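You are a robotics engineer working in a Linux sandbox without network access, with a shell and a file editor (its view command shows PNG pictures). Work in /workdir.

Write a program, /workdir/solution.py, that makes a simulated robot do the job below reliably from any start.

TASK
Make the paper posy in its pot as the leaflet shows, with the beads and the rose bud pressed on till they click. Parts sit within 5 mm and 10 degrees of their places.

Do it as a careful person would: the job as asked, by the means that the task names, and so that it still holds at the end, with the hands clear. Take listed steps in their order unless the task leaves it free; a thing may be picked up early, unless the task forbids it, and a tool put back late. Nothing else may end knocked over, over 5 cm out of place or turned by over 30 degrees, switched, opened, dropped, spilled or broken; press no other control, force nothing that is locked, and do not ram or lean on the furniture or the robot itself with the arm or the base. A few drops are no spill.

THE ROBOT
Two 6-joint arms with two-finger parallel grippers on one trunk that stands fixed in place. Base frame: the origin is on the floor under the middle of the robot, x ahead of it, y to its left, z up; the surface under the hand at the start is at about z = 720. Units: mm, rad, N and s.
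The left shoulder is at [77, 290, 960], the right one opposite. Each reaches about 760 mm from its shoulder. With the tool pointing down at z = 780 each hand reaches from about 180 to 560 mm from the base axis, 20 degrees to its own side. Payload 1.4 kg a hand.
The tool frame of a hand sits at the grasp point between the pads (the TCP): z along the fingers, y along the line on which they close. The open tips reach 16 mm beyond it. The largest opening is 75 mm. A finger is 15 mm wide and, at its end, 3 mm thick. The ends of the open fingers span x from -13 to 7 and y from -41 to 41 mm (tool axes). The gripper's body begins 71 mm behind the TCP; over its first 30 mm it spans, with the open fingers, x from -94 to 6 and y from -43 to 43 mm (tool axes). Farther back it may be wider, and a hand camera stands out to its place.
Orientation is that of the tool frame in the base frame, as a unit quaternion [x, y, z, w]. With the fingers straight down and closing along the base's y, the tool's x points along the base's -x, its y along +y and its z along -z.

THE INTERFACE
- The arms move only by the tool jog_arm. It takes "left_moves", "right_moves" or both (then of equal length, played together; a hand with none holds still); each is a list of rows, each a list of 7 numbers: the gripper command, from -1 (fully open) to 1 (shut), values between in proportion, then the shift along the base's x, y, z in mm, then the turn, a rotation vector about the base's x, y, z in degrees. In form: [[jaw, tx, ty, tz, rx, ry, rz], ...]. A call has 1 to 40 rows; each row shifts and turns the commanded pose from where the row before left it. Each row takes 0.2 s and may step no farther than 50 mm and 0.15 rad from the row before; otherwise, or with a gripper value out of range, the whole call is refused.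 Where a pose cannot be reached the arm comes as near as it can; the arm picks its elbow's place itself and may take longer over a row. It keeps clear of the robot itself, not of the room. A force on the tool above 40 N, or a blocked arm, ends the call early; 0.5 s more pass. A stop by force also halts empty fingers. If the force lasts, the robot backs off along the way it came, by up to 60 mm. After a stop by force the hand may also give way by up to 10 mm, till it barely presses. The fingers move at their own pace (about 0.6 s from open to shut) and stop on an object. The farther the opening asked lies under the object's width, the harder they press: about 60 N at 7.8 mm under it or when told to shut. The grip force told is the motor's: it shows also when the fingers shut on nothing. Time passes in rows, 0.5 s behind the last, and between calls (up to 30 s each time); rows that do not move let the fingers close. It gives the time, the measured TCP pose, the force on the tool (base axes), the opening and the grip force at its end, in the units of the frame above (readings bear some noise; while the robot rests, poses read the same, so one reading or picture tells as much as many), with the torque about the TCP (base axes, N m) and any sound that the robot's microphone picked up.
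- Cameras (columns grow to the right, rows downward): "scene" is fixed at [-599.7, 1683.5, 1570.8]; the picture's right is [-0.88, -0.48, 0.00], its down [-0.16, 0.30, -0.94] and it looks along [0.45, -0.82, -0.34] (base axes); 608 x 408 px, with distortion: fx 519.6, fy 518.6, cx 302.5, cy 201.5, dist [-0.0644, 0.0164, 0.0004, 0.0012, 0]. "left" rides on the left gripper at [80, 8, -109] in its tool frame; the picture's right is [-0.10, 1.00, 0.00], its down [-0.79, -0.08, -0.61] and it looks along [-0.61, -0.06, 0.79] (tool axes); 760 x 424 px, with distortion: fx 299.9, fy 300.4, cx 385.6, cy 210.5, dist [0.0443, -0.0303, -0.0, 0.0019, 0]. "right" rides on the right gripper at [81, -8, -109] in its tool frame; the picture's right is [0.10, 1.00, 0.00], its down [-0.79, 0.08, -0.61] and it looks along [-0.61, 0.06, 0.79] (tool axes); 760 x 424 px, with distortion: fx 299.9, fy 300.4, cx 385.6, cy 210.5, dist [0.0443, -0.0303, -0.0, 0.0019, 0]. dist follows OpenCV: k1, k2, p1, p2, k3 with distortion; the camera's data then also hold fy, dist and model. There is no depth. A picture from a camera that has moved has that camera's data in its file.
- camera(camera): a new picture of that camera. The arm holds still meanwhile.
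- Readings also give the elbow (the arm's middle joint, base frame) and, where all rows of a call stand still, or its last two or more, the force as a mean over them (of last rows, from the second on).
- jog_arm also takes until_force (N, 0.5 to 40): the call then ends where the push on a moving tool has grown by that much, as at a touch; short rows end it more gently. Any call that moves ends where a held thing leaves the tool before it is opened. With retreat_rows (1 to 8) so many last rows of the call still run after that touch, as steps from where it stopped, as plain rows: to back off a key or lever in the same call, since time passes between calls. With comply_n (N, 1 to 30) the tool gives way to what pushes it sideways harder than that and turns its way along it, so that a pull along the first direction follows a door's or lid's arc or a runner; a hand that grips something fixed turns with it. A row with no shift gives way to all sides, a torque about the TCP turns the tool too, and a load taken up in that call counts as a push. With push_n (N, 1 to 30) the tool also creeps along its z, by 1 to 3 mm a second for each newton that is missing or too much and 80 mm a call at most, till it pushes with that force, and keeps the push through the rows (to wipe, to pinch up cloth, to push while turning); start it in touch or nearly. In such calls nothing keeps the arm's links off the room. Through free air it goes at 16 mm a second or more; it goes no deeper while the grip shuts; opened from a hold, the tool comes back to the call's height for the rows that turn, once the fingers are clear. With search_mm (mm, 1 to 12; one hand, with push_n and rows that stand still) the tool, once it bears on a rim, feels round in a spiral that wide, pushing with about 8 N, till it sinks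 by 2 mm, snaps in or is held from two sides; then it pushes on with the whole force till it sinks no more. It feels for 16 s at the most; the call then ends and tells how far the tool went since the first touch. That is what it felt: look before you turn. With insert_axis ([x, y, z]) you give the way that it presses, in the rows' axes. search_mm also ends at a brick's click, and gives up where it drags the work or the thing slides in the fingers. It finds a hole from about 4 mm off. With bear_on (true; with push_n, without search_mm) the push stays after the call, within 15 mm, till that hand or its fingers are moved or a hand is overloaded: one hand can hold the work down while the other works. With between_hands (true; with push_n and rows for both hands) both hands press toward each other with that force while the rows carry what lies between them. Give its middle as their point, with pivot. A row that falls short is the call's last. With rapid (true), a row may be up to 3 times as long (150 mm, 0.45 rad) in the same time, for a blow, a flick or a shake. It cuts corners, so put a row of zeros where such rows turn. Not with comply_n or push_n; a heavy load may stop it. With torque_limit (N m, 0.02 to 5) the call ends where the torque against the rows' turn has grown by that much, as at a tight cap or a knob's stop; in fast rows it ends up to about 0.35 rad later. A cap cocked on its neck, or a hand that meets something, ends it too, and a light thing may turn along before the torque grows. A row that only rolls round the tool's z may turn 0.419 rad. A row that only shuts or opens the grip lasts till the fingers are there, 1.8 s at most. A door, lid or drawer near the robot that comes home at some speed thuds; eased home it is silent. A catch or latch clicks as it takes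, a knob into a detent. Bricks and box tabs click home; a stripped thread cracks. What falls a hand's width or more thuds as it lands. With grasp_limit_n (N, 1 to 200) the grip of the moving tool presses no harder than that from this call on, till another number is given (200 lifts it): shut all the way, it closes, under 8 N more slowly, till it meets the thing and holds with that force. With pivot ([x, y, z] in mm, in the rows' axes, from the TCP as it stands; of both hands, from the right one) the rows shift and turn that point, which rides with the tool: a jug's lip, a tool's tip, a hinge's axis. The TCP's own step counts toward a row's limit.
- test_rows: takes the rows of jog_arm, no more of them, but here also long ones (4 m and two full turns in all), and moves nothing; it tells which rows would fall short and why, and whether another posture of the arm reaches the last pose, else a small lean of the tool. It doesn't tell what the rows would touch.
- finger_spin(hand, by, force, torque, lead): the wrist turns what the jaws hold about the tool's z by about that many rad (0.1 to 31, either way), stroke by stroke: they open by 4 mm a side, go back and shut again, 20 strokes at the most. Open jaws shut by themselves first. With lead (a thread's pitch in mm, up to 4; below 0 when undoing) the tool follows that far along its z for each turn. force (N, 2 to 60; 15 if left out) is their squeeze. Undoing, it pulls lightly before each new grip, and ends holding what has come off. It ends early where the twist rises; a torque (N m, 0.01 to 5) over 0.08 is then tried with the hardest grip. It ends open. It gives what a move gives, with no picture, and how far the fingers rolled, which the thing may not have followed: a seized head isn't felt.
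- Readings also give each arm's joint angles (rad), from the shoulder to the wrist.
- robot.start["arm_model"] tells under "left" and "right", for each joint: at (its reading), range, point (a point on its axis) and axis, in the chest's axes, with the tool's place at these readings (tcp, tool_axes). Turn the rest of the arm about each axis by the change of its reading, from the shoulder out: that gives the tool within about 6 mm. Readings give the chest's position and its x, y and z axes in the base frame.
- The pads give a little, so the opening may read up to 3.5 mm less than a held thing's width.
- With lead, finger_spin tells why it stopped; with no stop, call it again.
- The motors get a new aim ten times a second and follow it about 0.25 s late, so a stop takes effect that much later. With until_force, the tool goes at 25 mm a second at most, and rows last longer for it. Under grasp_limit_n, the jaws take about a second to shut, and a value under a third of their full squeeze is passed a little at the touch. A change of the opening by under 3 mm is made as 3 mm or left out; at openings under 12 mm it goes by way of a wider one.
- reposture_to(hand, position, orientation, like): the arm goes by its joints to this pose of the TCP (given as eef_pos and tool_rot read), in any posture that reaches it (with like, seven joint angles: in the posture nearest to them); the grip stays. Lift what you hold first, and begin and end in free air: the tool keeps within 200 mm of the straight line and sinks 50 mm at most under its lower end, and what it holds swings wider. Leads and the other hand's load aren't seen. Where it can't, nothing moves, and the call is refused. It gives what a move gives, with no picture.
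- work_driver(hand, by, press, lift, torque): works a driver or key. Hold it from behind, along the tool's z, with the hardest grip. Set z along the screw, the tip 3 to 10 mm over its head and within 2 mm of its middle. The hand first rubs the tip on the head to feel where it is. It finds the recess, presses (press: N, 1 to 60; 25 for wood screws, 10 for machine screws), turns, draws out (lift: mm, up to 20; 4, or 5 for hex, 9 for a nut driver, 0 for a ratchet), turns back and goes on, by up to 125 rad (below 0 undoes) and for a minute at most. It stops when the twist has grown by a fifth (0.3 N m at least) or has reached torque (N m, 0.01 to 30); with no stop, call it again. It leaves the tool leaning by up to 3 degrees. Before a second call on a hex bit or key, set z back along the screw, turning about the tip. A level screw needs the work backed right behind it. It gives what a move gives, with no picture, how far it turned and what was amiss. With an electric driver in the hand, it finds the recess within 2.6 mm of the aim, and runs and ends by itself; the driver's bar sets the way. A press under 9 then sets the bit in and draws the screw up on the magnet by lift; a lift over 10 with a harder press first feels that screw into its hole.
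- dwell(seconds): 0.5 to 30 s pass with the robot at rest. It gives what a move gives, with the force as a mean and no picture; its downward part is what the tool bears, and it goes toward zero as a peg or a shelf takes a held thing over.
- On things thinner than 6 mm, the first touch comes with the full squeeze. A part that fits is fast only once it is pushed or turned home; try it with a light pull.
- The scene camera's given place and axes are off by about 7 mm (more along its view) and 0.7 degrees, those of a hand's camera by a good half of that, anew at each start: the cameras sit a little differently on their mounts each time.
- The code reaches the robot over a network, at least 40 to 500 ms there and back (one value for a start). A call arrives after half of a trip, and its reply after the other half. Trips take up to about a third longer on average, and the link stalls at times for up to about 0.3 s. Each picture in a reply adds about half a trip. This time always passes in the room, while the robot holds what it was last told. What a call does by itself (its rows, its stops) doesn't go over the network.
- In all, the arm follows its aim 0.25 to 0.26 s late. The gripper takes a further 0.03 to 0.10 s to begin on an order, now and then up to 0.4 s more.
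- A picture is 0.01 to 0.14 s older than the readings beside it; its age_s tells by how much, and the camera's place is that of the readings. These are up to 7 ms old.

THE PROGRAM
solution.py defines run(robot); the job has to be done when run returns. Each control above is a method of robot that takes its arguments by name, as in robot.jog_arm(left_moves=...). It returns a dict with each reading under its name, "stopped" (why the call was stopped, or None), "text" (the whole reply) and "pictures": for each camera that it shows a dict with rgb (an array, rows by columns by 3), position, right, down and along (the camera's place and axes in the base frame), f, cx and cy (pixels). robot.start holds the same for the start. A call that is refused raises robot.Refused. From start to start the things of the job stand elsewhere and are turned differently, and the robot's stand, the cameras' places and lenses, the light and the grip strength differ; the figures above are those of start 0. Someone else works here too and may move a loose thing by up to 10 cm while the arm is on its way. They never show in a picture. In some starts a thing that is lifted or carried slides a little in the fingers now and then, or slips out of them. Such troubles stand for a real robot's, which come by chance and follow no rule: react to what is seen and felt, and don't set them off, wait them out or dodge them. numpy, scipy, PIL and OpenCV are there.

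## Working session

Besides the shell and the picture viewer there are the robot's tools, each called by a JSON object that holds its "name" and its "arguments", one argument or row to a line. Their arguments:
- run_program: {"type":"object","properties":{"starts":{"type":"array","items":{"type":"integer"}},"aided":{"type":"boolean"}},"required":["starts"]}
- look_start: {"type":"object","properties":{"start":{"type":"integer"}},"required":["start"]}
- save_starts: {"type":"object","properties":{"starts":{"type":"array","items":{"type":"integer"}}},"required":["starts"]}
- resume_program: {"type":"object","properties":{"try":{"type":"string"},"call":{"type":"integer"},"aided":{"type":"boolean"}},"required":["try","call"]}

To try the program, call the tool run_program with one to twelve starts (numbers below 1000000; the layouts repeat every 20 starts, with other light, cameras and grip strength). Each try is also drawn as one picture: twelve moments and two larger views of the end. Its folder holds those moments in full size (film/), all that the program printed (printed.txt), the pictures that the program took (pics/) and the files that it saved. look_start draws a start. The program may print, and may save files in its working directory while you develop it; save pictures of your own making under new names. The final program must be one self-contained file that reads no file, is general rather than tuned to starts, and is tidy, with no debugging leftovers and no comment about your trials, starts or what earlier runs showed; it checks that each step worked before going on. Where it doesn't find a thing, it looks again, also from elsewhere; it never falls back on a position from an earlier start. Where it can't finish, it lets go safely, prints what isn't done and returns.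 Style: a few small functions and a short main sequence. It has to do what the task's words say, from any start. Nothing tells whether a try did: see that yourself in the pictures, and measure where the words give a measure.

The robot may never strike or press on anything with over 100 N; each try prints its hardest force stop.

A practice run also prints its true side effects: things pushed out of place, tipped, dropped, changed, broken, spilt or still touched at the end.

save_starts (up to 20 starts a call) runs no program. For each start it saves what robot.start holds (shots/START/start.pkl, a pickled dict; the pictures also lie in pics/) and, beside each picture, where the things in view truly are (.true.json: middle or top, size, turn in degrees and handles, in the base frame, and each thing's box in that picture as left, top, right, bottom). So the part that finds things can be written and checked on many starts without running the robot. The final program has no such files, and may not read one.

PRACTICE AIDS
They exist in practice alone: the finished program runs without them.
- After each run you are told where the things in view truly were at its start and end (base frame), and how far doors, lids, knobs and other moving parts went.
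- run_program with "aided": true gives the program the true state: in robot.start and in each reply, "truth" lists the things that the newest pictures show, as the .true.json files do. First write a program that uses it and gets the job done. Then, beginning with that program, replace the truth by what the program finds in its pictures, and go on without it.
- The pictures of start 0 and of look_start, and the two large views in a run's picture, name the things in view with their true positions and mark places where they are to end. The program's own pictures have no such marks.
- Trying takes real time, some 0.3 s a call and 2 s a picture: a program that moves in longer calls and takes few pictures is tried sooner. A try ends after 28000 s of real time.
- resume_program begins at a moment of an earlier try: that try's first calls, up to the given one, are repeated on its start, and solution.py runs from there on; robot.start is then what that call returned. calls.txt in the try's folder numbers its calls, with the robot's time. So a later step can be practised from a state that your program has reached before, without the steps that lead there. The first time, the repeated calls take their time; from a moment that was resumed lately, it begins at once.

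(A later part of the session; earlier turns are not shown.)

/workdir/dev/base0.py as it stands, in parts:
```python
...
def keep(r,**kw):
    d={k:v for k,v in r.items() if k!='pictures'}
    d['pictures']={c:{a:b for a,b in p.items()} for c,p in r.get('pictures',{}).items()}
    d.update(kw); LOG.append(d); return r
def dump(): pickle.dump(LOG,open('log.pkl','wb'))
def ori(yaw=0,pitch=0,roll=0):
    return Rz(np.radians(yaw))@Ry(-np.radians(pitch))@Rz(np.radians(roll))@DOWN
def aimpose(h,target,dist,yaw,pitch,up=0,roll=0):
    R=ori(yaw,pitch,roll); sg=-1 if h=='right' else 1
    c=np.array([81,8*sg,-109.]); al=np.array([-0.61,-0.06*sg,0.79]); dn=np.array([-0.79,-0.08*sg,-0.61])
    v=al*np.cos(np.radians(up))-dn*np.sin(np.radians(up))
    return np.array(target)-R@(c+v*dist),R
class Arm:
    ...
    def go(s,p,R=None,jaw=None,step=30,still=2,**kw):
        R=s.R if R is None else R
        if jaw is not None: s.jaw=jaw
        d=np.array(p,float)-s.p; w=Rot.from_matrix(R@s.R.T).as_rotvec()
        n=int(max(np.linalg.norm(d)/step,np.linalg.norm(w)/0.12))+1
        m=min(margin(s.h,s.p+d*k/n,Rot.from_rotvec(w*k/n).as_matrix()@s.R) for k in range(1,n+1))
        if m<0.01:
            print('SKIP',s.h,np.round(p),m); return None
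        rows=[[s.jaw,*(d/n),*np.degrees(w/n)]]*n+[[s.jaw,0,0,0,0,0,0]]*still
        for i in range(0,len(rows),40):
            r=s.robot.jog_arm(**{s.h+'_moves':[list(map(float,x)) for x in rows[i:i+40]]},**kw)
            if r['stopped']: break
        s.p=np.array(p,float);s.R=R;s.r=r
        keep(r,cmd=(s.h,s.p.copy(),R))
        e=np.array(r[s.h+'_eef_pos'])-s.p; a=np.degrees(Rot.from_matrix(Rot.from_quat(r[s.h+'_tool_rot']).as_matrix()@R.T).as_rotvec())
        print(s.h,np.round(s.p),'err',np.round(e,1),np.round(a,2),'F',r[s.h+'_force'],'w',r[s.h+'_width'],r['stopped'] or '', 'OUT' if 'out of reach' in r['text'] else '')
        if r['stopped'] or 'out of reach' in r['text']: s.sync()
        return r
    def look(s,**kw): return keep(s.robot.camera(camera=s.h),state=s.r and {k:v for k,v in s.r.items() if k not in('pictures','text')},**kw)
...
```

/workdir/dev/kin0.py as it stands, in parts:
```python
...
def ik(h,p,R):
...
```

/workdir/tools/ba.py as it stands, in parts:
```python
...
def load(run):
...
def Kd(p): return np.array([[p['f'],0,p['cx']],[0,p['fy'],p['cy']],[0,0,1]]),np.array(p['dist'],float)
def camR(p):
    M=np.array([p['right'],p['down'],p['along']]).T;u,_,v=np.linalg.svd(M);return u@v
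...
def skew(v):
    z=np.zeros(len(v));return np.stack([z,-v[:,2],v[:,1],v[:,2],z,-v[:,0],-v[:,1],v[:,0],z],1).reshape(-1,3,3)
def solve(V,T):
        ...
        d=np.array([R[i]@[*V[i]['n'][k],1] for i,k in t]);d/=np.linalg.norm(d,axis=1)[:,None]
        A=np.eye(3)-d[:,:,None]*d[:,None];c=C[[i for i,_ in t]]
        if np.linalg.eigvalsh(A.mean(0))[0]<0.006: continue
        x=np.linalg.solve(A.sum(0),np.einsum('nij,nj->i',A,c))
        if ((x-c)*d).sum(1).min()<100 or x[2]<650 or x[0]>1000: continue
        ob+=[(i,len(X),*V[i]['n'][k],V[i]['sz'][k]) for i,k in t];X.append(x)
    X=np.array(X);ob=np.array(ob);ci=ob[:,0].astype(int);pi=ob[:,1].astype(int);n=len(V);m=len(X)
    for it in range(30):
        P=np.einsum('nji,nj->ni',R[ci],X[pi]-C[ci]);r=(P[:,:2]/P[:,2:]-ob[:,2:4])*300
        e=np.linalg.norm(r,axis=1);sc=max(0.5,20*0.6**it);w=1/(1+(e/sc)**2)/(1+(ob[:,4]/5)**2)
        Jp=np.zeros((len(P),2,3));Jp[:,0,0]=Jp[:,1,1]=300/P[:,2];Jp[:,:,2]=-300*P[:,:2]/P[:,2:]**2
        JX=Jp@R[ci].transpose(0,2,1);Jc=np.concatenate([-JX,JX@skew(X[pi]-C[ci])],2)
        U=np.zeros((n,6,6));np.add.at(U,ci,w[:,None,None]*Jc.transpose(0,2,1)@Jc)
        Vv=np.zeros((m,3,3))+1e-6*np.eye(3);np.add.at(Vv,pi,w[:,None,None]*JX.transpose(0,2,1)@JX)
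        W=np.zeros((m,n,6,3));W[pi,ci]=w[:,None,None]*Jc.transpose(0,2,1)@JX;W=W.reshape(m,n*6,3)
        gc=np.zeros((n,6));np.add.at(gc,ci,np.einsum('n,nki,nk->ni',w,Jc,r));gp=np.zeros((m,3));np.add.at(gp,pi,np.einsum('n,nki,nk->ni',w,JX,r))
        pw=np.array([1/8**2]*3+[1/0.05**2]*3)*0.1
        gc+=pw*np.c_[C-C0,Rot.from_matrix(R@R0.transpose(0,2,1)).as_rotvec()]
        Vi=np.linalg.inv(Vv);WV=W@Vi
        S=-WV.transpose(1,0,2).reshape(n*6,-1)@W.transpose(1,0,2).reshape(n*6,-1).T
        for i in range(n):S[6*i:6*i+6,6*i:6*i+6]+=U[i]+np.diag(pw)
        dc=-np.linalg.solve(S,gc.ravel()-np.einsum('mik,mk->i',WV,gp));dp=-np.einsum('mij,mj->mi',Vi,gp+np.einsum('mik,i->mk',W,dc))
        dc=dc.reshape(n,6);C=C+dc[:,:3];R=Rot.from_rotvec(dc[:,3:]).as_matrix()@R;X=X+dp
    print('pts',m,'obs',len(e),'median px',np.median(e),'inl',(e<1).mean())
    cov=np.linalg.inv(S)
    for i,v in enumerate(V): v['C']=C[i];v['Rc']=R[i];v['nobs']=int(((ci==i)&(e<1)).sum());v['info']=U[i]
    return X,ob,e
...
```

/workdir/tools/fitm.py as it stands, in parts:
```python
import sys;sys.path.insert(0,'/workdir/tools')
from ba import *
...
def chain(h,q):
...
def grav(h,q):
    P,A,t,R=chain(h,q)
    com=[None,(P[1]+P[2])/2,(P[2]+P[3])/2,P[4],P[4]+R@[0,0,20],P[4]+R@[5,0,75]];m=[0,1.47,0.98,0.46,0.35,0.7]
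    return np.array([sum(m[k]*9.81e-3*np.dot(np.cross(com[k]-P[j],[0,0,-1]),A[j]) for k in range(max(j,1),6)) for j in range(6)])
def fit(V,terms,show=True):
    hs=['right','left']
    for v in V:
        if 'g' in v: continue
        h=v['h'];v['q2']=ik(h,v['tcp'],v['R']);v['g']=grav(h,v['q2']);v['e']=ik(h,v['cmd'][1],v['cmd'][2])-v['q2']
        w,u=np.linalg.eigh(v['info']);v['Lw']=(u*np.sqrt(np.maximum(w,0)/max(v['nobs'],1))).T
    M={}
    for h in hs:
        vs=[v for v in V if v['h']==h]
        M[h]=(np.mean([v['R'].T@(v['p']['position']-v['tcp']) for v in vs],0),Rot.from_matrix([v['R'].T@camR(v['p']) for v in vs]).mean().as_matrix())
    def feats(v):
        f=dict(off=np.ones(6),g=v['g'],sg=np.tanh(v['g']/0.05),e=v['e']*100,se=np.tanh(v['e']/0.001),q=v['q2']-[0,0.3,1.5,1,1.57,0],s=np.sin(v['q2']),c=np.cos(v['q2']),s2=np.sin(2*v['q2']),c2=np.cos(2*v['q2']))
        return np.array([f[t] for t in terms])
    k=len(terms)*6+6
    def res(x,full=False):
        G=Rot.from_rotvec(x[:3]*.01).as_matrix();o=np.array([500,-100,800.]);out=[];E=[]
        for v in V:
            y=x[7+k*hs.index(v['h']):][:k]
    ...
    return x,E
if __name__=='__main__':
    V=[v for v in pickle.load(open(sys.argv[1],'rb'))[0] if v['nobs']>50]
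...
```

```bash
cd /workdir
cat > tools/kba.py <<'E'
import sys;sys.path.insert(0,'/workdir/tools')
from fitm import *
def feats(v,terms):
    f=dict(off=np.ones(6),g=v['g'],sg=np.tanh(v['g']/0.05),e=v['e']*100,se=np.tanh(v['e']/0.002),dq=v['dq'],s=np.sin(v['q2']),c=np.cos(v['q2']),s2=np.sin(2*v['q2']),c2=np.cos(2*v['q2']))
    return np.array([f[t] for t in terms])
def kba(V,X,ob,terms,sv=0.07,show=True,its=12,plane=None):
    hs=['right','left'];X=X.copy();n=len(V);m=len(X)
    prev={}
    for v in V:
        h=v['h'];v['q2']=ik(h,v['tcp'],v['R']);v['g']=grav(h,v['q2']);v['e']=ik(h,v['cmd'][1],v['cmd'][2])-v['q2'];v['dq']=np.zeros(6)
    for h in hs:
        me=np.median([v['e'] for v in V if v['h']==h],0)
        for v in V:
            if v['h']==h: v['e']=v['e']-me
    M={h:(np.mean([v['R'].T@(v['p']['position']-v['tcp']) for v in V if v['h']==h],0),Rot.from_matrix([v['R'].T@camR(v['p']) for v in V if v['h']==h]).mean().as_matrix()) for h in hs}
    k=len(terms)*6+6;N=2*k+6*n;x=np.zeros(N);D=np.pi/180
    sd=dict(off=2,g=0.5,sg=0.2,e=0.2,se=0.2,s=.5,c=.5,s2=.3,c2=.3)
    pw=1/np.r_[np.tile(np.r_[3,3,3,.4,.4,.4,np.repeat([sd[t] for t in terms],6)],2),np.full(6*n,sv)]**2
    ci=ob[:,0].astype(int);pi=ob[:,1].astype(int)
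    for it in range(its):
        C=[];R=[];B=np.zeros((n,6,N))
        for i,v in enumerate(V):
            o=k*hs.index(v['h']);y=x[o:o+k];f=feats(v,terms)
            P,A,p,Rt=chain(v['h'],v['q2']+D*((f*y[6:].reshape(-1,6)).sum(0)+x[2*k+6*i:][:6]))
            c=p+Rt@(M[v['h']][0]+y[:3]);C.append(c);R.append(Rt@Rot.from_rotvec(D*y[3:6]).as_matrix()@M[v['h']][1])
            Jq=np.c_[np.cross(A,c-P),A].T*D
            B[i,:3,o:o+3]=Rt;B[i,3:,o+3:o+6]=Rt*D;B[i,:,o+6:o+k]=np.concatenate([Jq*a for a in f],1);B[i,:,2*k+6*i:2*k+6*i+6]=Jq
            v['Ck'],v['Rk'],v['pt'],v['Rt']=c,R[-1],p,Rt
        C=np.array(C);R=np.array(R);B=B.reshape(n*6,N)
        P=np.einsum('nji,nj->ni',R[ci],X[pi]-C[ci]);r=(P[:,:2]/P[:,2:]-ob[:,2:4])*300
        e=np.linalg.norm(r,axis=1);sc=max(0.5,20*0.5**it);w=1/(1+(e/sc)**2)/(1+(ob[:,4]/5)**2)/0.5**2*min(1,(0.5/sc)**2*4)
        Jp=np.zeros((len(P),2,3));Jp[:,0,0]=Jp[:,1,1]=300/P[:,2];Jp[:,:,2]=-300*P[:,:2]/P[:,2:]**2
        JX=Jp@R[ci].transpose(0,2,1);Jc=np.concatenate([-JX,JX@skew(X[pi]-C[ci])],2)
        U=np.zeros((n,6,6));np.add.at(U,ci,w[:,None,None]*Jc.transpose(0,2,1)@Jc)
        Vv=np.zeros((m,3,3))+1e-6*np.eye(3);np.add.at(Vv,pi,w[:,None,None]*JX.transpose(0,2,1)@JX)
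        W=np.zeros((m,n,6,3));W[pi,ci]=w[:,None,None]*Jc.transpose(0,2,1)@JX;W=W.reshape(m,n*6,3)
        gc=np.zeros((n,6));np.add.at(gc,ci,np.einsum('n,nki,nk->ni',w,Jc,r));gp=np.zeros((m,3));np.add.at(gp,pi,np.einsum('n,nki,nk->ni',w,JX,r))
        Vi=np.linalg.inv(Vv);WV=W@Vi
        S=-WV.transpose(1,0,2).reshape(n*6,-1)@W.transpose(1,0,2).reshape(n*6,-1).T
        for i in range(n):S[6*i:6*i+6,6*i:6*i+6]+=U[i]
        H=B.T@S@B+np.diag(pw)
        dx=-np.linalg.solve(H,B.T@(gc.ravel()-np.einsum('mik,mk->i',WV,gp))+pw*x)
        X+=-np.einsum('mij,mj->mi',Vi,gp+np.einsum('mik,i->mk',W,B@dx));x+=dx
    sig=np.sqrt(np.diag(np.linalg.inv(H)))
    print(terms,'med px',np.median(e).round(3),'view joint rms',np.round(x[2*k:].reshape(n,6).std(0),3).tolist())
    if show:
        for i,h in enumerate(hs):
            y=x[k*i:][:k];print(' ',h,'mount',y[:6],'->',M[h][0]+y[:3],'sig',sig[k*i:][:6])
            for t,r,s in zip(terms,y[6:].reshape(-1,6),sig[k*i:][6:k].reshape(-1,6)):print('     ',t,r,'sig',s)
    return x,X,e
if __name__=='__main__':
    V,X,ob,e=pickle.load(open(sys.argv[1],'rb'));ob=ob[e<2]
    for t in sys.argv[2:]: x,X2,e2=kba(V,X,ob,t.rstrip('!').split(','),show=t.endswith('!'))
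    pickle.dump((V,X2,ob,e2),open(sys.argv[1].replace('/ba','/kba'),'wb'))
E
export OMP_NUM_THREADS=1; for s in 0 1 2; do python3 tools/kba.py data/ba$s.pkl off off,g off,se off,g,se,sg,s,c off,g,se! ; done
```

```text
['off'] med px 0.261 view joint rms [0.104, 0.057, 0.033, 0.036, 0.072, 0.052]
['off', 'g'] med px 0.256 view joint rms [0.098, 0.035, 0.019, 0.027, 0.055, 0.05]
['off', 'se'] med px 0.261 view joint rms [0.073, 0.049, 0.03, 0.036, 0.064, 0.042]
['off', 'g', 'se', 'sg', 's', 'c'] med px 0.256 view joint rms [0.067, 0.032, 0.017, 0.024, 0.046, 0.037]
['off', 'g', 'se'] med px 0.256 view joint rms [0.07, 0.033, 0.016, 0.024, 0.05, 0.04]
  right mount [-2.6   0.75 -7.95 -0.37  0.06  0.03] -> [  78.79   -7.03 -116.24] sig [0.15 0.82 0.4  0.04 0.02 0.38]
      off [ 1.   -0.3   0.39 -0.37  0.66  1.42] sig [0.05 0.1  0.16 0.07 0.04 0.38]
      g [ 0.    0.06 -0.    0.35  0.59  0.2 ] sig [0.5  0.01 0.03 0.06 0.19 0.48]
      se [-0.13 -0.01 -0.   -0.01 -0.03 -0.03] sig [0.01 0.01 0.02 0.02 0.01 0.01]
  left mount [-7.03  2.63  5.93 -0.26  0.26 -0.17] -> [  74.12   11.99 -103.29] sig [0.27 0.8  0.52 0.06 0.04 0.38]
      off [-0.78 -0.19  0.14  1.86  0.25  1.28] sig [0.05 0.17 0.48 0.09 0.07 0.38]
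      g [0.   0.05 0.04 0.29 1.48 0.11] sig [0.5  0.01 0.08 0.1  0.21 0.49]
      se [-0.14 -0.02  0.01  0.   -0.01 -0.04] sig [0.02 0.02 0.03 0.02 0.02 0.02]
['off'] med px 0.272 view joint rms [0.098, 0.043, 0.034, 0.044, 0.067, 0.049]
['off', 'g'] med px 0.269 view joint rms [0.095, 0.03, 0.019, 0.027, 0.042, 0.047]
['off', 'se'] med px 0.271 view joint rms [0.045, 0.035, 0.036, 0.046, 0.06, 0.039]
['off', 'g', 'se', 'sg', 's', 'c'] med px 0.267 view joint rms [0.041, 0.024, 0.012, 0.022, 0.036, 0.028]
['off', 'g', 'se'] med px 0.267 view joint rms [0.046, 0.025, 0.02, 0.029, 0.038, 0.033]
  right mount [ 2.13  3.11 -2.06 -0.05 -0.16  0.03] -> [  82.55   -4.28 -110.85] sig [0.18 0.84 0.48 0.04 0.03 0.38]
      off [-1.69 -0.09  1.07  2.94 -1.06  3.95] sig [0.07 0.13 0.57 0.12 0.05 0.38]
      g [ 0.    0.05 -0.1   0.53  0.72 -0.15] sig [0.5  0.01 0.1  0.09 0.21 0.49]
      se [-0.14 -0.02 -0.02 -0.   -0.01 -0.01] sig [0.01 0.01 0.02 0.02 0.02 0.02]
  left mount [-4.47 -4.56  3.98 -0.09  0.59  0.3 ] -> [  75.51    5.22 -104.73] sig [0.31 0.81 0.58 0.06 0.04 0.38]
      off [ 0.75 -0.27  0.62 -0.13 -1.58 -3.5 ] sig [0.06 0.19 0.78 0.13 0.08 0.38]
      g [ 0.    0.07 -0.07  0.25  1.41  0.15] sig [0.5  0.01 0.14 0.13 0.19 0.49]
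      se [-0.13 -0.02 -0.   -0.   -0.04 -0.01] sig [0.02 0.02 0.03 0.03 0.02 0.02]
['off'] med px 0.26 view joint rms [0.099, 0.051, 0.032, 0.036, 0.057, 0.049]
['off', 'g'] med px 0.258 view joint rms [0.097, 0.04, 0.024, 0.026, 0.043, 0.048]
['off', 'se'] med px 0.258 view joint rms [0.053, 0.046, 0.033, 0.037, 0.046, 0.04]
['off', 'g', 'se', 'sg', 's', 'c'] med px 0.255 view joint rms [0.049, 0.032, 0.019, 0.018, 0.032, 0.035]
['off', 'g', 'se'] med px 0.256 view joint rms [0.053, 0.037, 0.022, 0.024, 0.035, 0.038]
  right mount [ 2.7  -1.51 -1.42 -0.15  0.12  0.02] -> [  82.4    -9.23 -109.84] sig [0.22 0.84 0.55 0.04 0.03 0.38]
      off [-0.97 -0.25 -0.08  3.56  0.   -0.81] sig [0.07 0.13 0.62 0.12 0.06 0.38]
      g [0.   0.05 0.07 0.54 1.12 0.04] sig [0.5  0.01 0.11 0.1  0.21 0.49]
      se [-0.14 -0.02 -0.01 -0.03 -0.   -0.02] sig [0.01 0.02 0.02 0.02 0.02 0.02]
  left mount [ 3.63  3.81 -8.06 -0.33 -0.1  -0.14] -> [  82.     10.17 -116.34] sig [0.33 0.85 0.64 0.06 0.04 0.38]
      off [ 0.74 -0.27 -0.25  1.25 -0.57  0.01] sig [0.06 0.2  0.82 0.13 0.08 0.38]
      g [ 0.    0.05  0.1   0.25  0.81 -0.01] sig [0.5  0.01 0.15 0.14 0.22 0.49]
      se [-0.16 -0.02  0.01  0.01 -0.05 -0.03] sig [0.02 0.02 0.03 0.03 0.02 0.02]
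```

```bash
cd /workdir
cat > tools/geo.py <<'E'
import sys;sys.path.insert(0,'/workdir/tools')
from kba import *
from PIL import Image
def proj(v,X):
    P=(np.asarray(X,float).reshape(-1,3)-v['Ck'])@v['Rk']
    return cv2.projectPoints(P,np.zeros(3),np.zeros(3),*Kd(v['p']))[0][:,0]
def ray(v,px):
    n=cv2.undistortPointsIter(np.array(px,float).reshape(-1,1,2),*Kd(v['p']),None,None,(3,30,1e-9))[:,0]
    d=np.c_[n,np.ones(len(n))]@v['Rk'].T;return d/np.linalg.norm(d,axis=1)[:,None]
def ortho(v,o,ex,ey,w,h,s):
    # picture of the plane through o
    u,t=np.meshgrid((np.arange(int(w*s))+.5)/s-w/2,(np.arange(int(h*s))+.5)/s-h/2)
    px=proj(v,np.array(o)+u[...,None]*np.array(ex)-t[...,None]*np.array(ey)).reshape(*u.shape,2).astype(np.float32)
    return cv2.remap(v['p']['rgb'],px[...,0],px[...,1],cv2.INTER_CUBIC)
def zoom(v,X,half,s,lines=(),gain=1):
    c=proj(v,X)[0];x0,y0=np.round(c-half).astype(int)
    M=np.array([[s,0,-x0*s+(s-1)/2],[0,s,-y0*s+(s-1)/2]],float)
    im=cv2.warpAffine(v['p']['rgb'],M,(int(2*half*s),)*2,flags=cv2.INTER_CUBIC)
    if gain!=1: im=(255*(im/255.)**(1/gain)).astype(np.uint8)
    for L in lines:
        p=proj(v,L)@M[:,:2].T+M[:,2]
        cv2.polylines(im,[np.round(p*16).astype(np.int32)],False,(255,0,255),1,cv2.LINE_AA,4)
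    return im[::-1,::-1]
def grid(ims,cols,out='/workdir/view/a.png'):
    h=max(i.shape[0] for i in ims);w=max(i.shape[1] for i in ims);S=np.zeros((h*((len(ims)+cols-1)//cols),w*cols,3),np.uint8)
    for k,i in enumerate(ims): S[k//cols*h:k//cols*h+i.shape[0],k%cols*w:k%cols*w+i.shape[1]]=i
    Image.fromarray(S).save(out)
def frame(z,x=(1,0,0)):
    z=np.array(z,float)/np.linalg.norm(z);y=np.cross(z,x);y/=np.linalg.norm(y);return np.c_[np.cross(y,z),y,z]
def circle(c,r,z=(0,0,1),n=48):
    F=frame(z,(1,0.01,0.02));a=np.linspace(0,2*np.pi,n+1);return np.array(c)+r*(np.outer(np.cos(a),F[:,0])+np.outer(np.sin(a),F[:,1]))
E
python3 - <<'E'
import sys;sys.path.insert(0,'/workdir/tools')
from geo import *
for s in range(3):
    V,X,ob,e=pickle.load(open(f'/workdir/data/kba{s}.pkl','rb'))
    good=np.bincount(ob[e<0.5,1].astype(int),minlength=len(X))>=6
    Y=X[good]
    T=Y[abs(Y[:,2]-720)<3];print(s,len(Y),'table',len(T),np.median(T[:,2]))
    Q=Y[(Y[:,0]>560)&(Y[:,1]<60)&(Y[:,1]>-420)&(Y[:,2]>735)]
    A=np.c_[np.ones(len(Q)),Q[:,1],Q[:,2]-720];w=np.ones(len(Q))
    for i in range(30):
        c=np.linalg.lstsq(A*w[:,None],Q[:,0]*w,rcond=None)[0];r=A@c-Q[:,0];w=1/np.sqrt(1+(r/1)**2)
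    print(' leaflet x=',c.round(4).tolist(),np.median(abs(r)),Q[abs(r)<1].min(0),Q[abs(r)<1].max(0))
    # bead
    t=[t for v in V for t in v['truth'] if t['name']=='yellow bead'] if isinstance(V[0]['truth'],list) else [t for v in V for t in v['truth']['things'] if t['name']=='yellow bead']
    c=np.array(t[0]['centre']);A=0;b=0
    for v in V:
        p=proj(v,c)[0];im=v['p']['rgb'].astype(float)
        if not(20<p[0]<740 and 20<p[1]<400):continue
        x,y=np.round(p).astype(int);w=im[y-18:y+19,x-18:x+19];m=(w[...,1]-w[...,2]>0.45*w[...,1])&(w[...,0]>w[...,1])&(w[...,1]>0.6*w[...,0])
        d=np.linalg.norm(c-v['Ck'])
        if not 0.9<m.sum()/(np.pi*(7.5*300/d)**2)<1.5:continue
        yy,xx=np.nonzero(m);d=ray(v,[xx.mean()+x-18,yy.mean()+y-18])[0];P=np.eye(3)-np.outer(d,d);A=A+P;b=b+P@v['Ck']
    if np.ndim(A):print(' bead',c,np.linalg.solve(A,b),np.trace(A)/2)
V,X,ob,e=pickle.load(open(f'/workdir/data/kba0.pkl','rb'))
print(len(V),[ (i,v['nobs']) for i,v in enumerate(V)][68:])
E
```

```text
0 641 table 13 720.8708007622962
 leaflet x= [583.6335, -0.0329, 0.5921] 0.24510686279461424 [ 601.93 -298.85  738.5 ] [735.45  59.32 972.34]
 bead [ 382. -198.  727.] [ 377.8  -193.8   723.61] 25.0
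1 624 table 10 721.7343196732224
 leaflet x= [578.2967, -0.0192, 0.6018] 0.32606874547332154 [ 588.56 -292.2   736.42] [730.47  58.75 971.2 ]
 bead [ 321. -169.  727.] [ 306.74 -171.18  726.91] 33.00000000000001
2 636 table 11 719.2748553345752
 leaflet x= [605.0158, -0.0609, 0.5908] 0.29655124386658827 [ 620.21 -394.7   737.05] [765.8   3.6 975.5]
 bead [ 366. -279.  727.] [ 348.71 -285.24  726.72] 10.0
101 [(68, 92), (69, 97), (70, 87), (71, 105), (72, 91), (73, 71), (74, 27), (75, 182), (76, 199), (77, 194), (78, 174), (79, 184), (80, 126), (81, 161), (82, 127), (83, 61), (84, 77), (85, 76), (86, 85), (87, 42), (88, 20), (89, 23), (90, 0), (91, 13), (92, 21), (93, 19), (94, 45), (95, 72), (96, 34), (97, 54), (98, 24), (99, 0), (100, 0)]
```

```bash
cd /workdir; python3 - <<'E'
import sys;sys.path.insert(0,'/workdir/tools')
from geo import *
ims=[]
for s in range(3):
    V,X,ob,e=pickle.load(open(f'/workdir/data/kba{s}.pkl','rb'))
    for i in (3,60):
        v=V[i];im=v['p']['rgb'].copy()
        T=v['truth'] if isinstance(v['truth'],list) else v['truth']['things']
        for t in T:
            c=np.array(t['centre']);
            if 'stem' in t['name'] or 'leaf' in t['name']: c[2]=t['foot_top_z'][1]
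            p=proj(v,c)[0]
            if abs(p).max()<1e4: cv2.drawMarker(im,tuple(np.round(p).astype(int)),(255,0,255),cv2.MARKER_CROSS,7)
        ims.append(im)
grid(ims,2)
E
```

```text
(no output)
```

View /workdir/view/a.png

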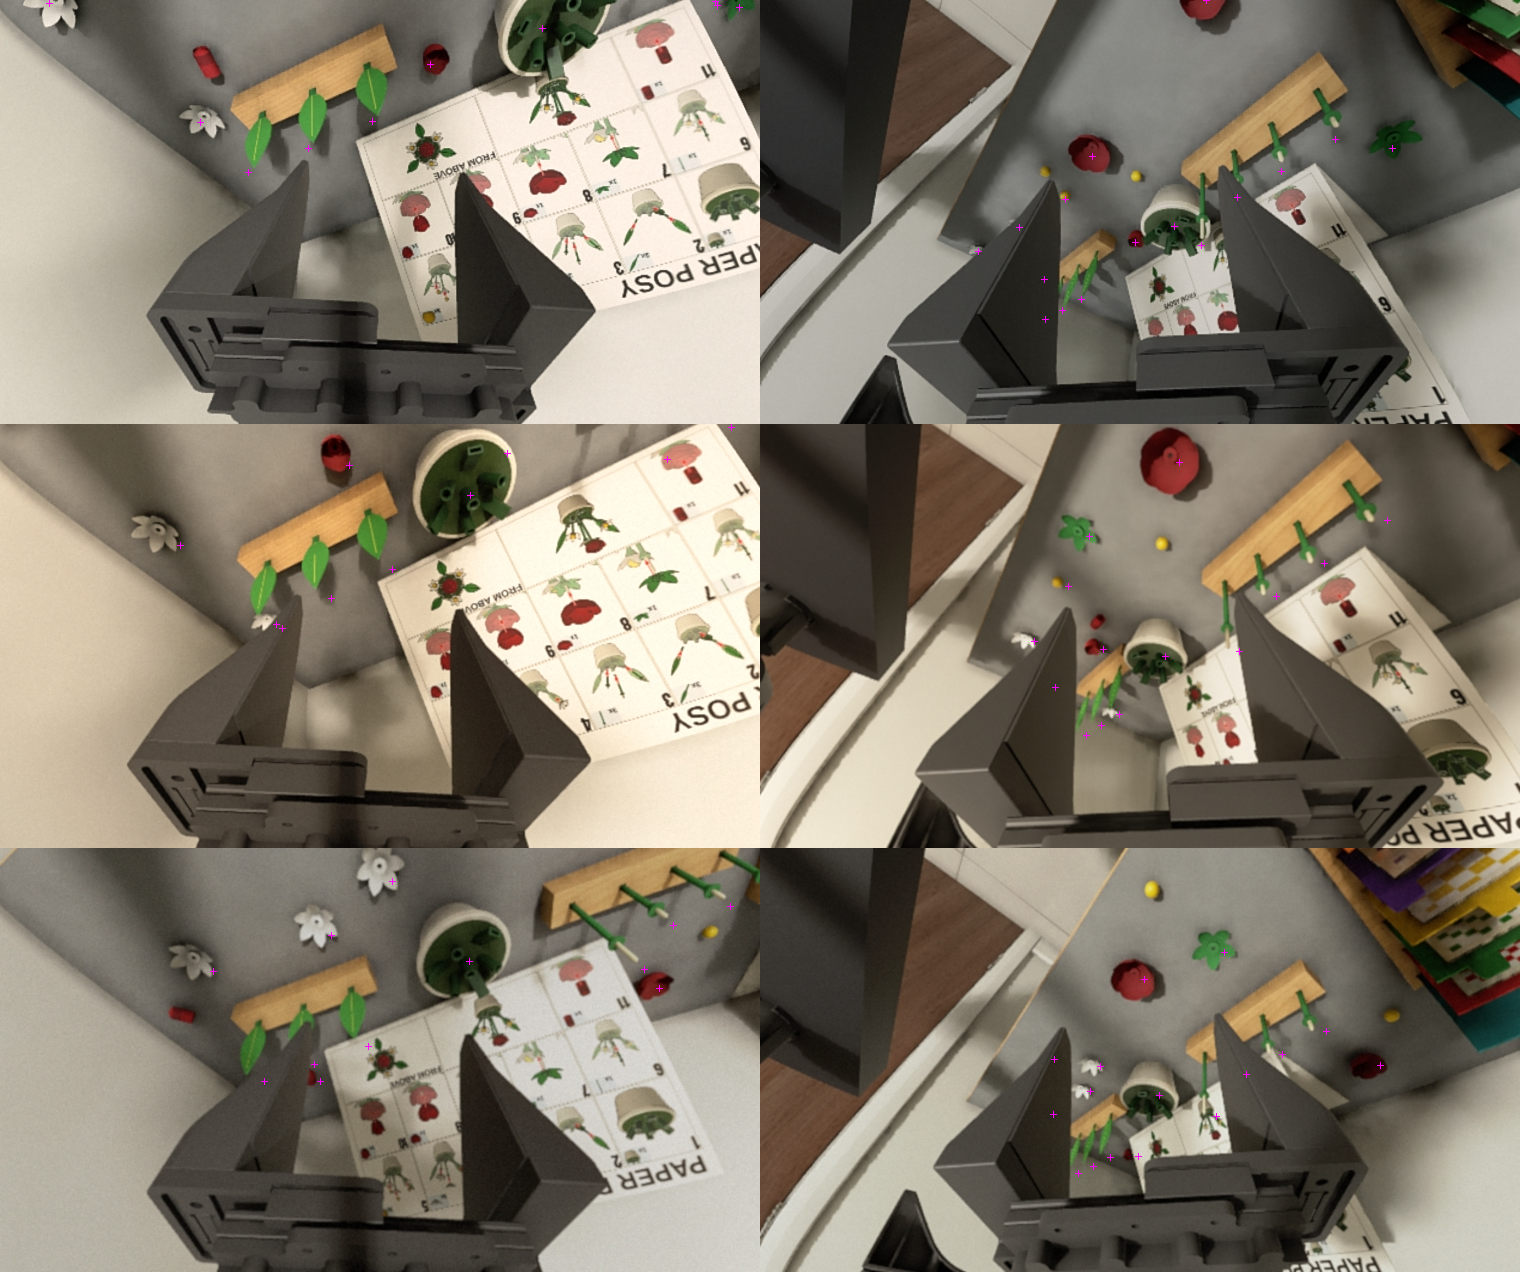

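```bash
cd /workdir; python3 - <<'E'
s=open('tools/kba.py').read()
s=s.replace("N=2*k+6*n;","N=2*k+6*n+6;").replace("np.full(6*n,sv)]","np.full(6*n,sv),[20,20,20,BR,BR,BR]]").replace("def kba(","BR=1.0\ndef kba(")
s=s.replace("            c=p+Rt@(M","""            if v['h']=='left':
                G=Rot.from_rotvec(D*x[-3:]).as_matrix();b0=P[0].copy();P=(P-b0)@G.T+b0+x[-6:-3];A=A@G.T;p=G@(p-b0)+b0+x[-6:-3];Rt=G@Rt
            c=p+Rt@(M""")
s=s.replace("            v['Ck'],v['Rk']","""            if v['h']=='left': B[i,:3,-6:-3]=np.eye(3);B[i,3:,-3:]=D*np.eye(3);B[i,:3,-3:]=-D*skew((c-P[0])[None])[0]
            v['Ck'],v['Rk']""")
s=s.replace("x[2*k:].reshape(n,6)","x[2*k:-6].reshape(n,6)").replace("    if show:","    print('  left base',x[-6:],sig[-6:])\n    if show:")
open('tools/kba.py','w').write(s)
E
export OMP_NUM_THREADS=1; for s in 0 1 2; do python3 tools/kba.py data/ba$s.pkl off,g,se! | cut -c1-100; done
cat > tools/anch.py <<'E'
import sys;sys.path.insert(0,'/workdir/tools')
from geo import *
for s in range(3):
    V,X,ob,e=pickle.load(open(f'/workdir/data/kba{s}.pkl','rb'))
    T={(t['name'],tuple(t['centre'])) for v in V for t in (v['truth'] if isinstance(v['truth'],list) else v['truth']['things'])}
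    for name,c in sorted(T):
        if 'cup' not in name and 'bead' not in name: continue
        c=np.array(c);est=c.copy();rad={'l':24,'m':19,'s':14,'y':7.5}[name[0]]
        for it in range(3):
            A=0;b=0
            for v in V[:70]:
                p=proj(v,est)[0];im=v['p']['rgb'].astype(float)
                if not(30<p[0]<730 and 30<p[1]<390) or (est-v['Ck'])@v['Rk'][:,2]<50:continue
                m=((im[...,1]-im[...,2]>0.45*im[...,1])&(im[...,0]>im[...,1])&(im[...,1]>0.6*im[...,0])) if 'bead' in name else (im[...,0]>1.8*im[...,1]+5)
                n,l,st,ce=cv2.connectedComponentsWithStats(m.astype(np.uint8));d=(est-v['Ck'])@v['Rk'][:,2]
                a=st[:,4]/(np.pi*(rad*300/d)**2);dd=np.linalg.norm(ce-p,axis=1)*d/300;dd[(a<0.8)|(a>1.6)]=999
                if dd.min()>[25,8,4][it]:continue
                d=ray(v,ce[dd.argmin()])[0];P=np.eye(3)-np.outer(d,d);A=A+P;b=b+P@v['Ck']
            if np.ndim(A) and np.trace(A)>7: est=np.linalg.solve(A,b)
        if np.ndim(A):print(s,name,c,est-c,np.trace(A)/2)
E
python3 tools/anch.py
```

```text
['off', 'g', 'se'] med px 0.256 view joint rms [0.068, 0.032, 0.015, 0.024, 0.048, 0.04]
  left base [ 5.76  1.93 -2.13 -0.14  0.31  0.02] [10.87  0.68  1.24  0.09  0.12  0.92]
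  right mount [-2.62  0.84 -7.42 -0.35  0.08  0.03] -> [  78.78   -6.94 -115.71] sig [0.15 0.82 0.44
      off [ 0.51 -0.09  0.35 -0.45  0.69  1.45] sig [1.03 0.11 0.16 0.07 0.05 0.38]
      g [0.   0.06 0.   0.38 0.92 0.23] sig [0.5  0.01 0.03 0.06 0.21 0.48]
      se [-0.13 -0.01 -0.   -0.01 -0.03 -0.03] sig [0.01 0.01 0.02 0.02 0.01 0.01]
  left mount [-7.    2.48  5.46 -0.3   0.24 -0.17] -> [  74.15   11.84 -103.75] sig [0.27 0.8  0.64 
      off [-0.09  0.02 -0.17  1.96  0.34  1.34] sig [1.22 0.2  0.48 0.11 0.09 0.38]
      g [0.   0.04 0.05 0.27 1.21 0.07] sig [0.5  0.01 0.09 0.1  0.22 0.49]
      se [-0.14 -0.02  0.01  0.   -0.01 -0.03] sig [0.02 0.02 0.03 0.02 0.02 0.02]
['off', 'g', 'se'] med px 0.266 view joint rms [0.043, 0.024, 0.017, 0.028, 0.035, 0.031]
  left base [-8.72  4.12  0.19  0.03  0.39 -0.03] [11.09  0.84  1.68  0.11  0.14  0.92]
  right mount [ 2.28  3.13 -1.86 -0.04 -0.14  0.04] -> [  82.7    -4.26 -110.65] sig [0.18 0.84 0.54
      off [-0.78  0.26  0.53  2.81 -1.08  4.03] sig [1.05 0.15 0.59 0.14 0.06 0.38]
      g [ 0.    0.05  0.    0.47  1.09 -0.07] sig [0.5  0.01 0.11 0.09 0.25 0.49]
      se [-0.15 -0.02 -0.01 -0.   -0.03 -0.01] sig [0.01 0.01 0.02 0.02 0.02 0.02]
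  left mount [-4.29 -4.64  4.12 -0.12  0.58  0.3 ] -> [  75.69    5.14 -104.59] sig [0.31 0.81 0.68 
      off [ 0.13  0.15 -0.34 -0.18 -1.56 -3.34] sig [1.23 0.24 0.82 0.17 0.1  0.38]
      g [0.   0.05 0.05 0.14 1.06 0.12] sig [0.5  0.01 0.15 0.14 0.22 0.49]
      se [-0.14 -0.02  0.   -0.   -0.03 -0.01] sig [0.02 0.02 0.03 0.03 0.02 0.02]
['off', 'g', 'se'] med px 0.255 view joint rms [0.051, 0.036, 0.023, 0.023, 0.035, 0.036]
  left base [-6.11  0.21  5.36  0.16 -0.38 -0.04] [10.86  0.84  1.86  0.11  0.14  0.92]
  right mount [ 2.8  -1.58 -2.65 -0.16  0.1   0.02] -> [  82.49   -9.3  -111.07] sig [0.22 0.84 0.63
      off [-0.46 -0.47  0.14  3.8  -0.05 -0.81] sig [1.04 0.15 0.63 0.14 0.06 0.38]
      g [ 0.    0.05 -0.01  0.53  0.63  0.  ] sig [0.5  0.01 0.12 0.1  0.25 0.49]
      se [-0.14 -0.02 -0.01 -0.03  0.   -0.02] sig [0.01 0.02 0.02 0.02 0.02 0.02]
  left mount [ 3.57  3.89 -7.07 -0.33 -0.09 -0.14] -> [  81.94   10.25 -115.36] sig [0.34 0.85 0.74 
      off [ 0.18 -0.06 -0.28  1.03 -0.67  0.06] sig [1.22 0.25 0.86 0.16 0.1  0.38]
      g [0.   0.05 0.14 0.2  0.99 0.02] sig [0.5  0.01 0.16 0.15 0.24 0.49]
      se [-0.16 -0.02  0.01  0.02 -0.05 -0.03] sig [0.02 0.02 0.03 0.03 0.02 0.02]
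0 large petal cup [365. -86. 733.] [-4.35  1.84  1.59] 36.0
0 middle petal cup [346. 134. 733.] [-5.09  3.66 -1.13] 29.000000000000007
0 small petal cup [ 524. -186.  732.] [-3.24  2.17 -2.3 ] 57.000000000000014
0 yellow bead [ 382. -198.  727.] [-3.97  1.77 -5.31] 38.0
1 large petal cup [349.  65. 733.] [-15.92   2.54   1.52] 31.0
1 middle petal cup [303. 167. 733.] [-15.37   5.18   0.02] 15.0
1 small petal cup [ 430. -260.  732.] [-17.92  -0.63  -0.61] 40.00000000000001
1 yellow bead [ 321. -169.  727.] [-18.55   1.85  -2.64] 35.99999999999999
2 large petal cup [385. -28. 733.] [-15.03  -3.13   9.5 ] 51.0
2 middle petal cup [725.  94. 733.] [-14.    -5.36   5.77] 27.0
2 small petal cup [ 691. -455.  732.] [-19.71  -6.93   5.06] 21.0
2 yellow bead [338.  65. 727.] [-14.17  -2.42   3.29] 41.0
2 yellow bead [ 366. -279.  727.] [-17.53  -3.51   2.87] 21.0
2 yellow bead [666. 153. 727.] [-14.04  -4.8    2.01] 34.0
```

```bash
cd /workdir
cat >> tools/geo.py <<'E'
def tri(obs):
    A=0;b=0
    for v,p in obs:
        d=ray(v,p)[0];P=np.eye(3)-np.outer(d,d);A=A+P;b=b+P@v['Ck']
    x=np.linalg.solve(A,b);return x,max(np.linalg.norm(proj(v,x)[0]-p) for v,p in obs)
E
python3 - <<'E'
import sys;sys.path.insert(0,'/workdir/tools')
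from geo import *
V=pickle.load(open('/workdir/data/kba0.pkl','rb'))[0]
f=lambda x,y:(524.5-(x%476+.5)/1.7,329.5-(y%561+.5)/1.7)
P=dict(c={70:(247,293),71:(722,268),72:(1192,272),73:(1667,335),74:(235,888)},near={70:(197,361),71:(665,327),72:(1150,293),73:(1580,355),74:(246,980)},right={70:(336,298),71:(818,278),73:(1740,402),74:(307,845)},far={70:(210,238),73:(1683,273),74:(157,866)},rect={70:(320,420),71:(803,382),72:(1263,328),73:(1634,486),74:(376,945)},rl={70:(122,295),74:(115,985)})
for k,o in P.items():
    x,e=tri([(V[i],f(*p)) for i,p in o.items()])
    if k=='c':c=x
    print(k,x,round(e,1),'r',np.hypot(*(x-c)[:2]).round(1),'az',np.degrees(np.arctan2(*(x-c)[1::-1])).round(1))
o=c-[0,0,85]
def pot():
    L=[circle(o+[0,0,60],50),circle(o+[0,0,60],45),circle(o,36),circle(o+[0,0,85],5.5),circle(o+[0,0,60],5.5)]
    return L
grid([zoom(V[i],c-[0,0,30],95,4,pot(),1.3) for i in (70,72)],2)
E
```

```text
c [392.37 129.91 890.92] 150.8 r 0.0 az 0.0
near [379.1  155.88 909.51] 180.2 r 29.2 az 117.0
right [355.27 122.5  910.46] 239.3 r 37.8 az -168.7
far [336.41 207.7  991.8 ] 114927.9 r 95.8 az 125.7
rect [335.69 158.01 975.49] 446.0 r 63.3 az 153.6
rl [325.88 205.32 991.37] 840835.7 r 100.5 az 131.4
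```

View /workdir/view/a.png

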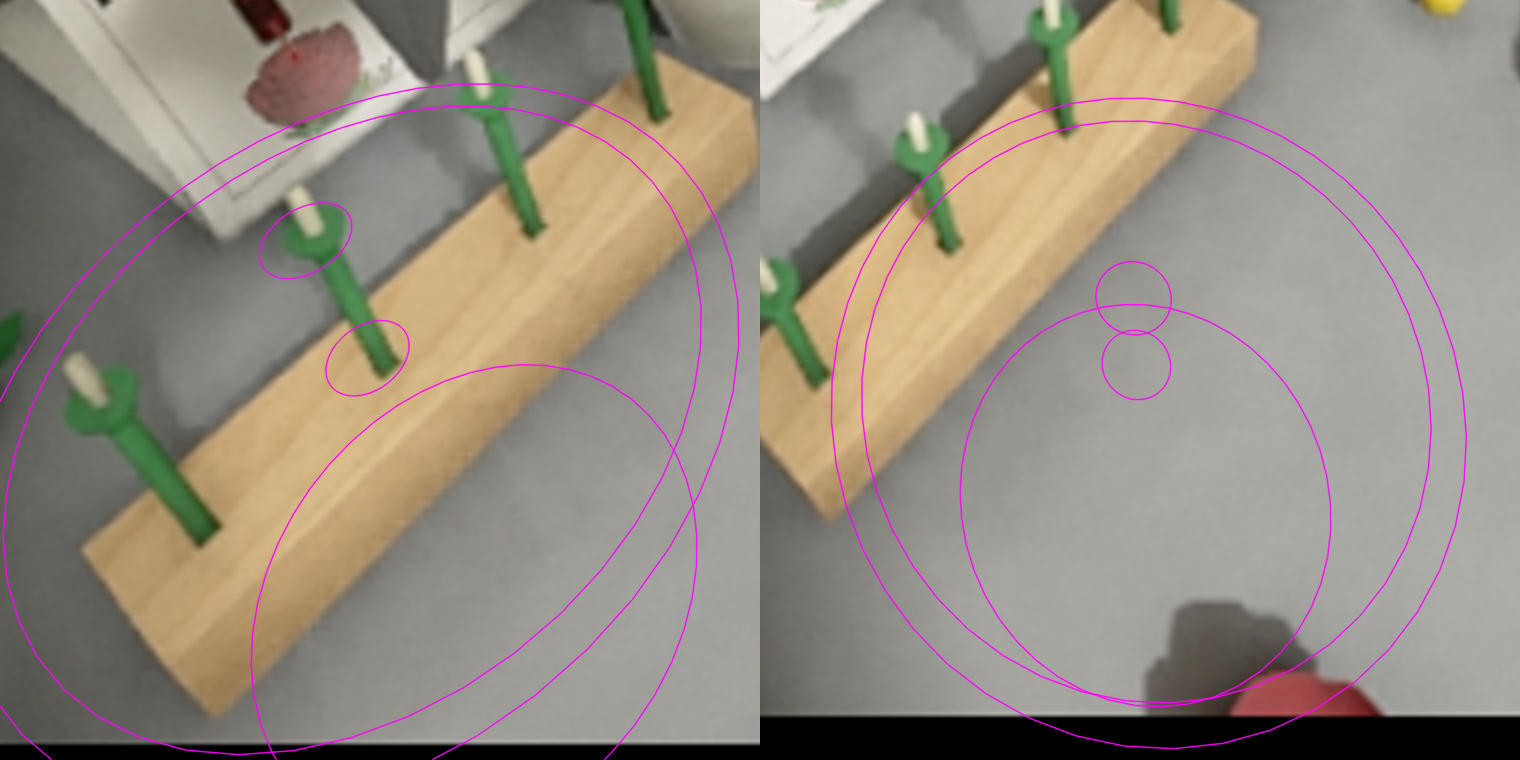

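```bash
cd /workdir; cat > /tmp/p.py <<'E'
import sys;sys.path.insert(0,'/workdir/tools')
from geo import *
V=pickle.load(open('/workdir/data/kba0.pkl','rb'))[0]
f=lambda x,y:(524.5-(x%476+.5)/1.7,329.5-(y%561+.5)/1.7)
P=dict(c={70:(247,293),71:(722,268),72:(1192,272),73:(1667,335),74:(235,888)},near={70:(197,361),71:(665,327),72:(1150,293),73:(1580,355),74:(246,980)},right={70:(336,298),71:(818,278),73:(1740,402),74:(307,845)},far={70:(210,238),73:(1683,273),74:(157,866)},rect={70:(320,420),71:(803,382),72:(1263,328),73:(1634,486),74:(376,945)},rl={70:(122,295),74:(115,985)})
for k,o in P.items():
    x,e=tri([(V[i+10],f(*p)) for i,p in o.items()])
    if k=='c':c=x
    print(k,x,round(e,1),'r',np.hypot(*(x-c)[:2]).round(1),'az',np.degrees(np.arctan2(*(x-c)[1::-1])).round(1))
o=c-[0,0,85]
def pot():
    L=[circle(o+[0,0,60],50),circle(o+[0,0,60],45),circle(o,36),circle(o+[0,0,85],5.5),circle(o+[0,0,60],5.5)]
    return L
grid([zoom(V[i],c-[0,0,30],110,3.5,pot(),1.3) for i in (80,82)],2)
E
python3 /tmp/p.py
```

```text
c [514.79 -75.05 798.84] 1.3 r 0.0 az 0.0
near [486.66 -73.61 797.6 ] 1.6 r 28.2 az 177.1
right [ 527.9  -101.32  797.41] 1.2 r 29.4 az -63.5
far [531.24 -51.31 797.  ] 1.5 r 28.9 az 55.3
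rect [ 491.06 -111.18  793.36] 1.2 r 43.2 az -123.3
rl [499.94 -34.69 786.9 ] 0.2 r 43.0 az 110.2
```

View /workdir/view/a.png

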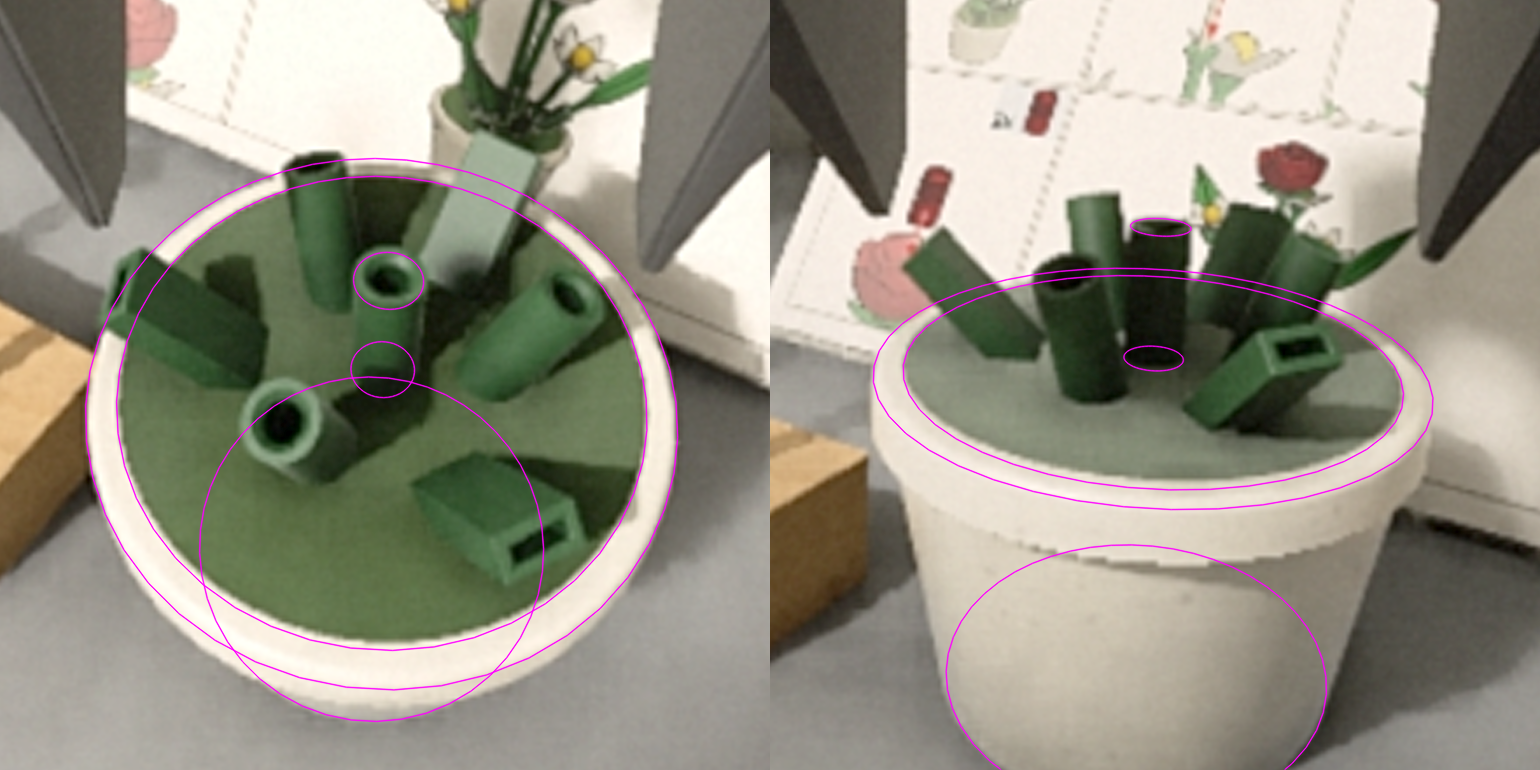

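```bash
cd /workdir; cat > dev/e4.py <<'E'
def run(robot):
    keep(robot.start)
    L=Arm(robot,'left');R=Arm(robot,'right')
    L.go([300,200,1000],ori(-30,20))
    t=np.array([430,-90,930.])
    R.go(t,ori(25,10))
    def shot():
        r=robot.dwell(seconds=0.5);L.r=r;keep(r,cmd=('left',L.p,L.R));L.look(other=(R.p,R.R))
    def view(yaw,pitch,d=300):
        if L.go(*aimpose('left',t+[0,0,50],d,yaw,pitch,14)) is not None: shot()
    view(-65,45)
    for roll in (-100,-65,-30,0,35,70,105):
        R.go(t,ori(25,10,roll));shot()
    for roll in (105,70,35,0,-30,-65,-100):
        R.go(t,ori(25,10,roll),jaw=1,still=5);shot()
    R.go(t,ori(25,10,0));R.look()
    for j in (0.8,0.5,0,-0.5,-1):
        R.go(t,jaw=j,still=5);R.look()
    for roll in (0,60,-60):
        R.go(t,ori(25,60,roll));shot()
    R.go(t,ori(25,10,0))
    R.go([400,-200,950],ori(10,15))
    L.go([300,250,1000],ori(0,0))
    # leaflet close
    for tg,d,yaw,pit in [([612,-255,770],170,0,35),([612,-255,770],150,5,40),([630,-130,800],200,20,40)]:
        R.go([450,-230,930],ori(10,25),jaw=1)
        p,Rm=aimpose('right',tg,d+60,yaw,pit-15,24);print(p)
        R.go(p,Rm);R.look()
    dump()
E
cat dev/base0.py dev/e4.py > solution.py; sed -i 's/^        print(s.h,np.round(s.p)/        if r["stopped"] or abs(e).max()>6: print(s.h,np.round(s.p)/' solution.py
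```

```text
(no output)
```

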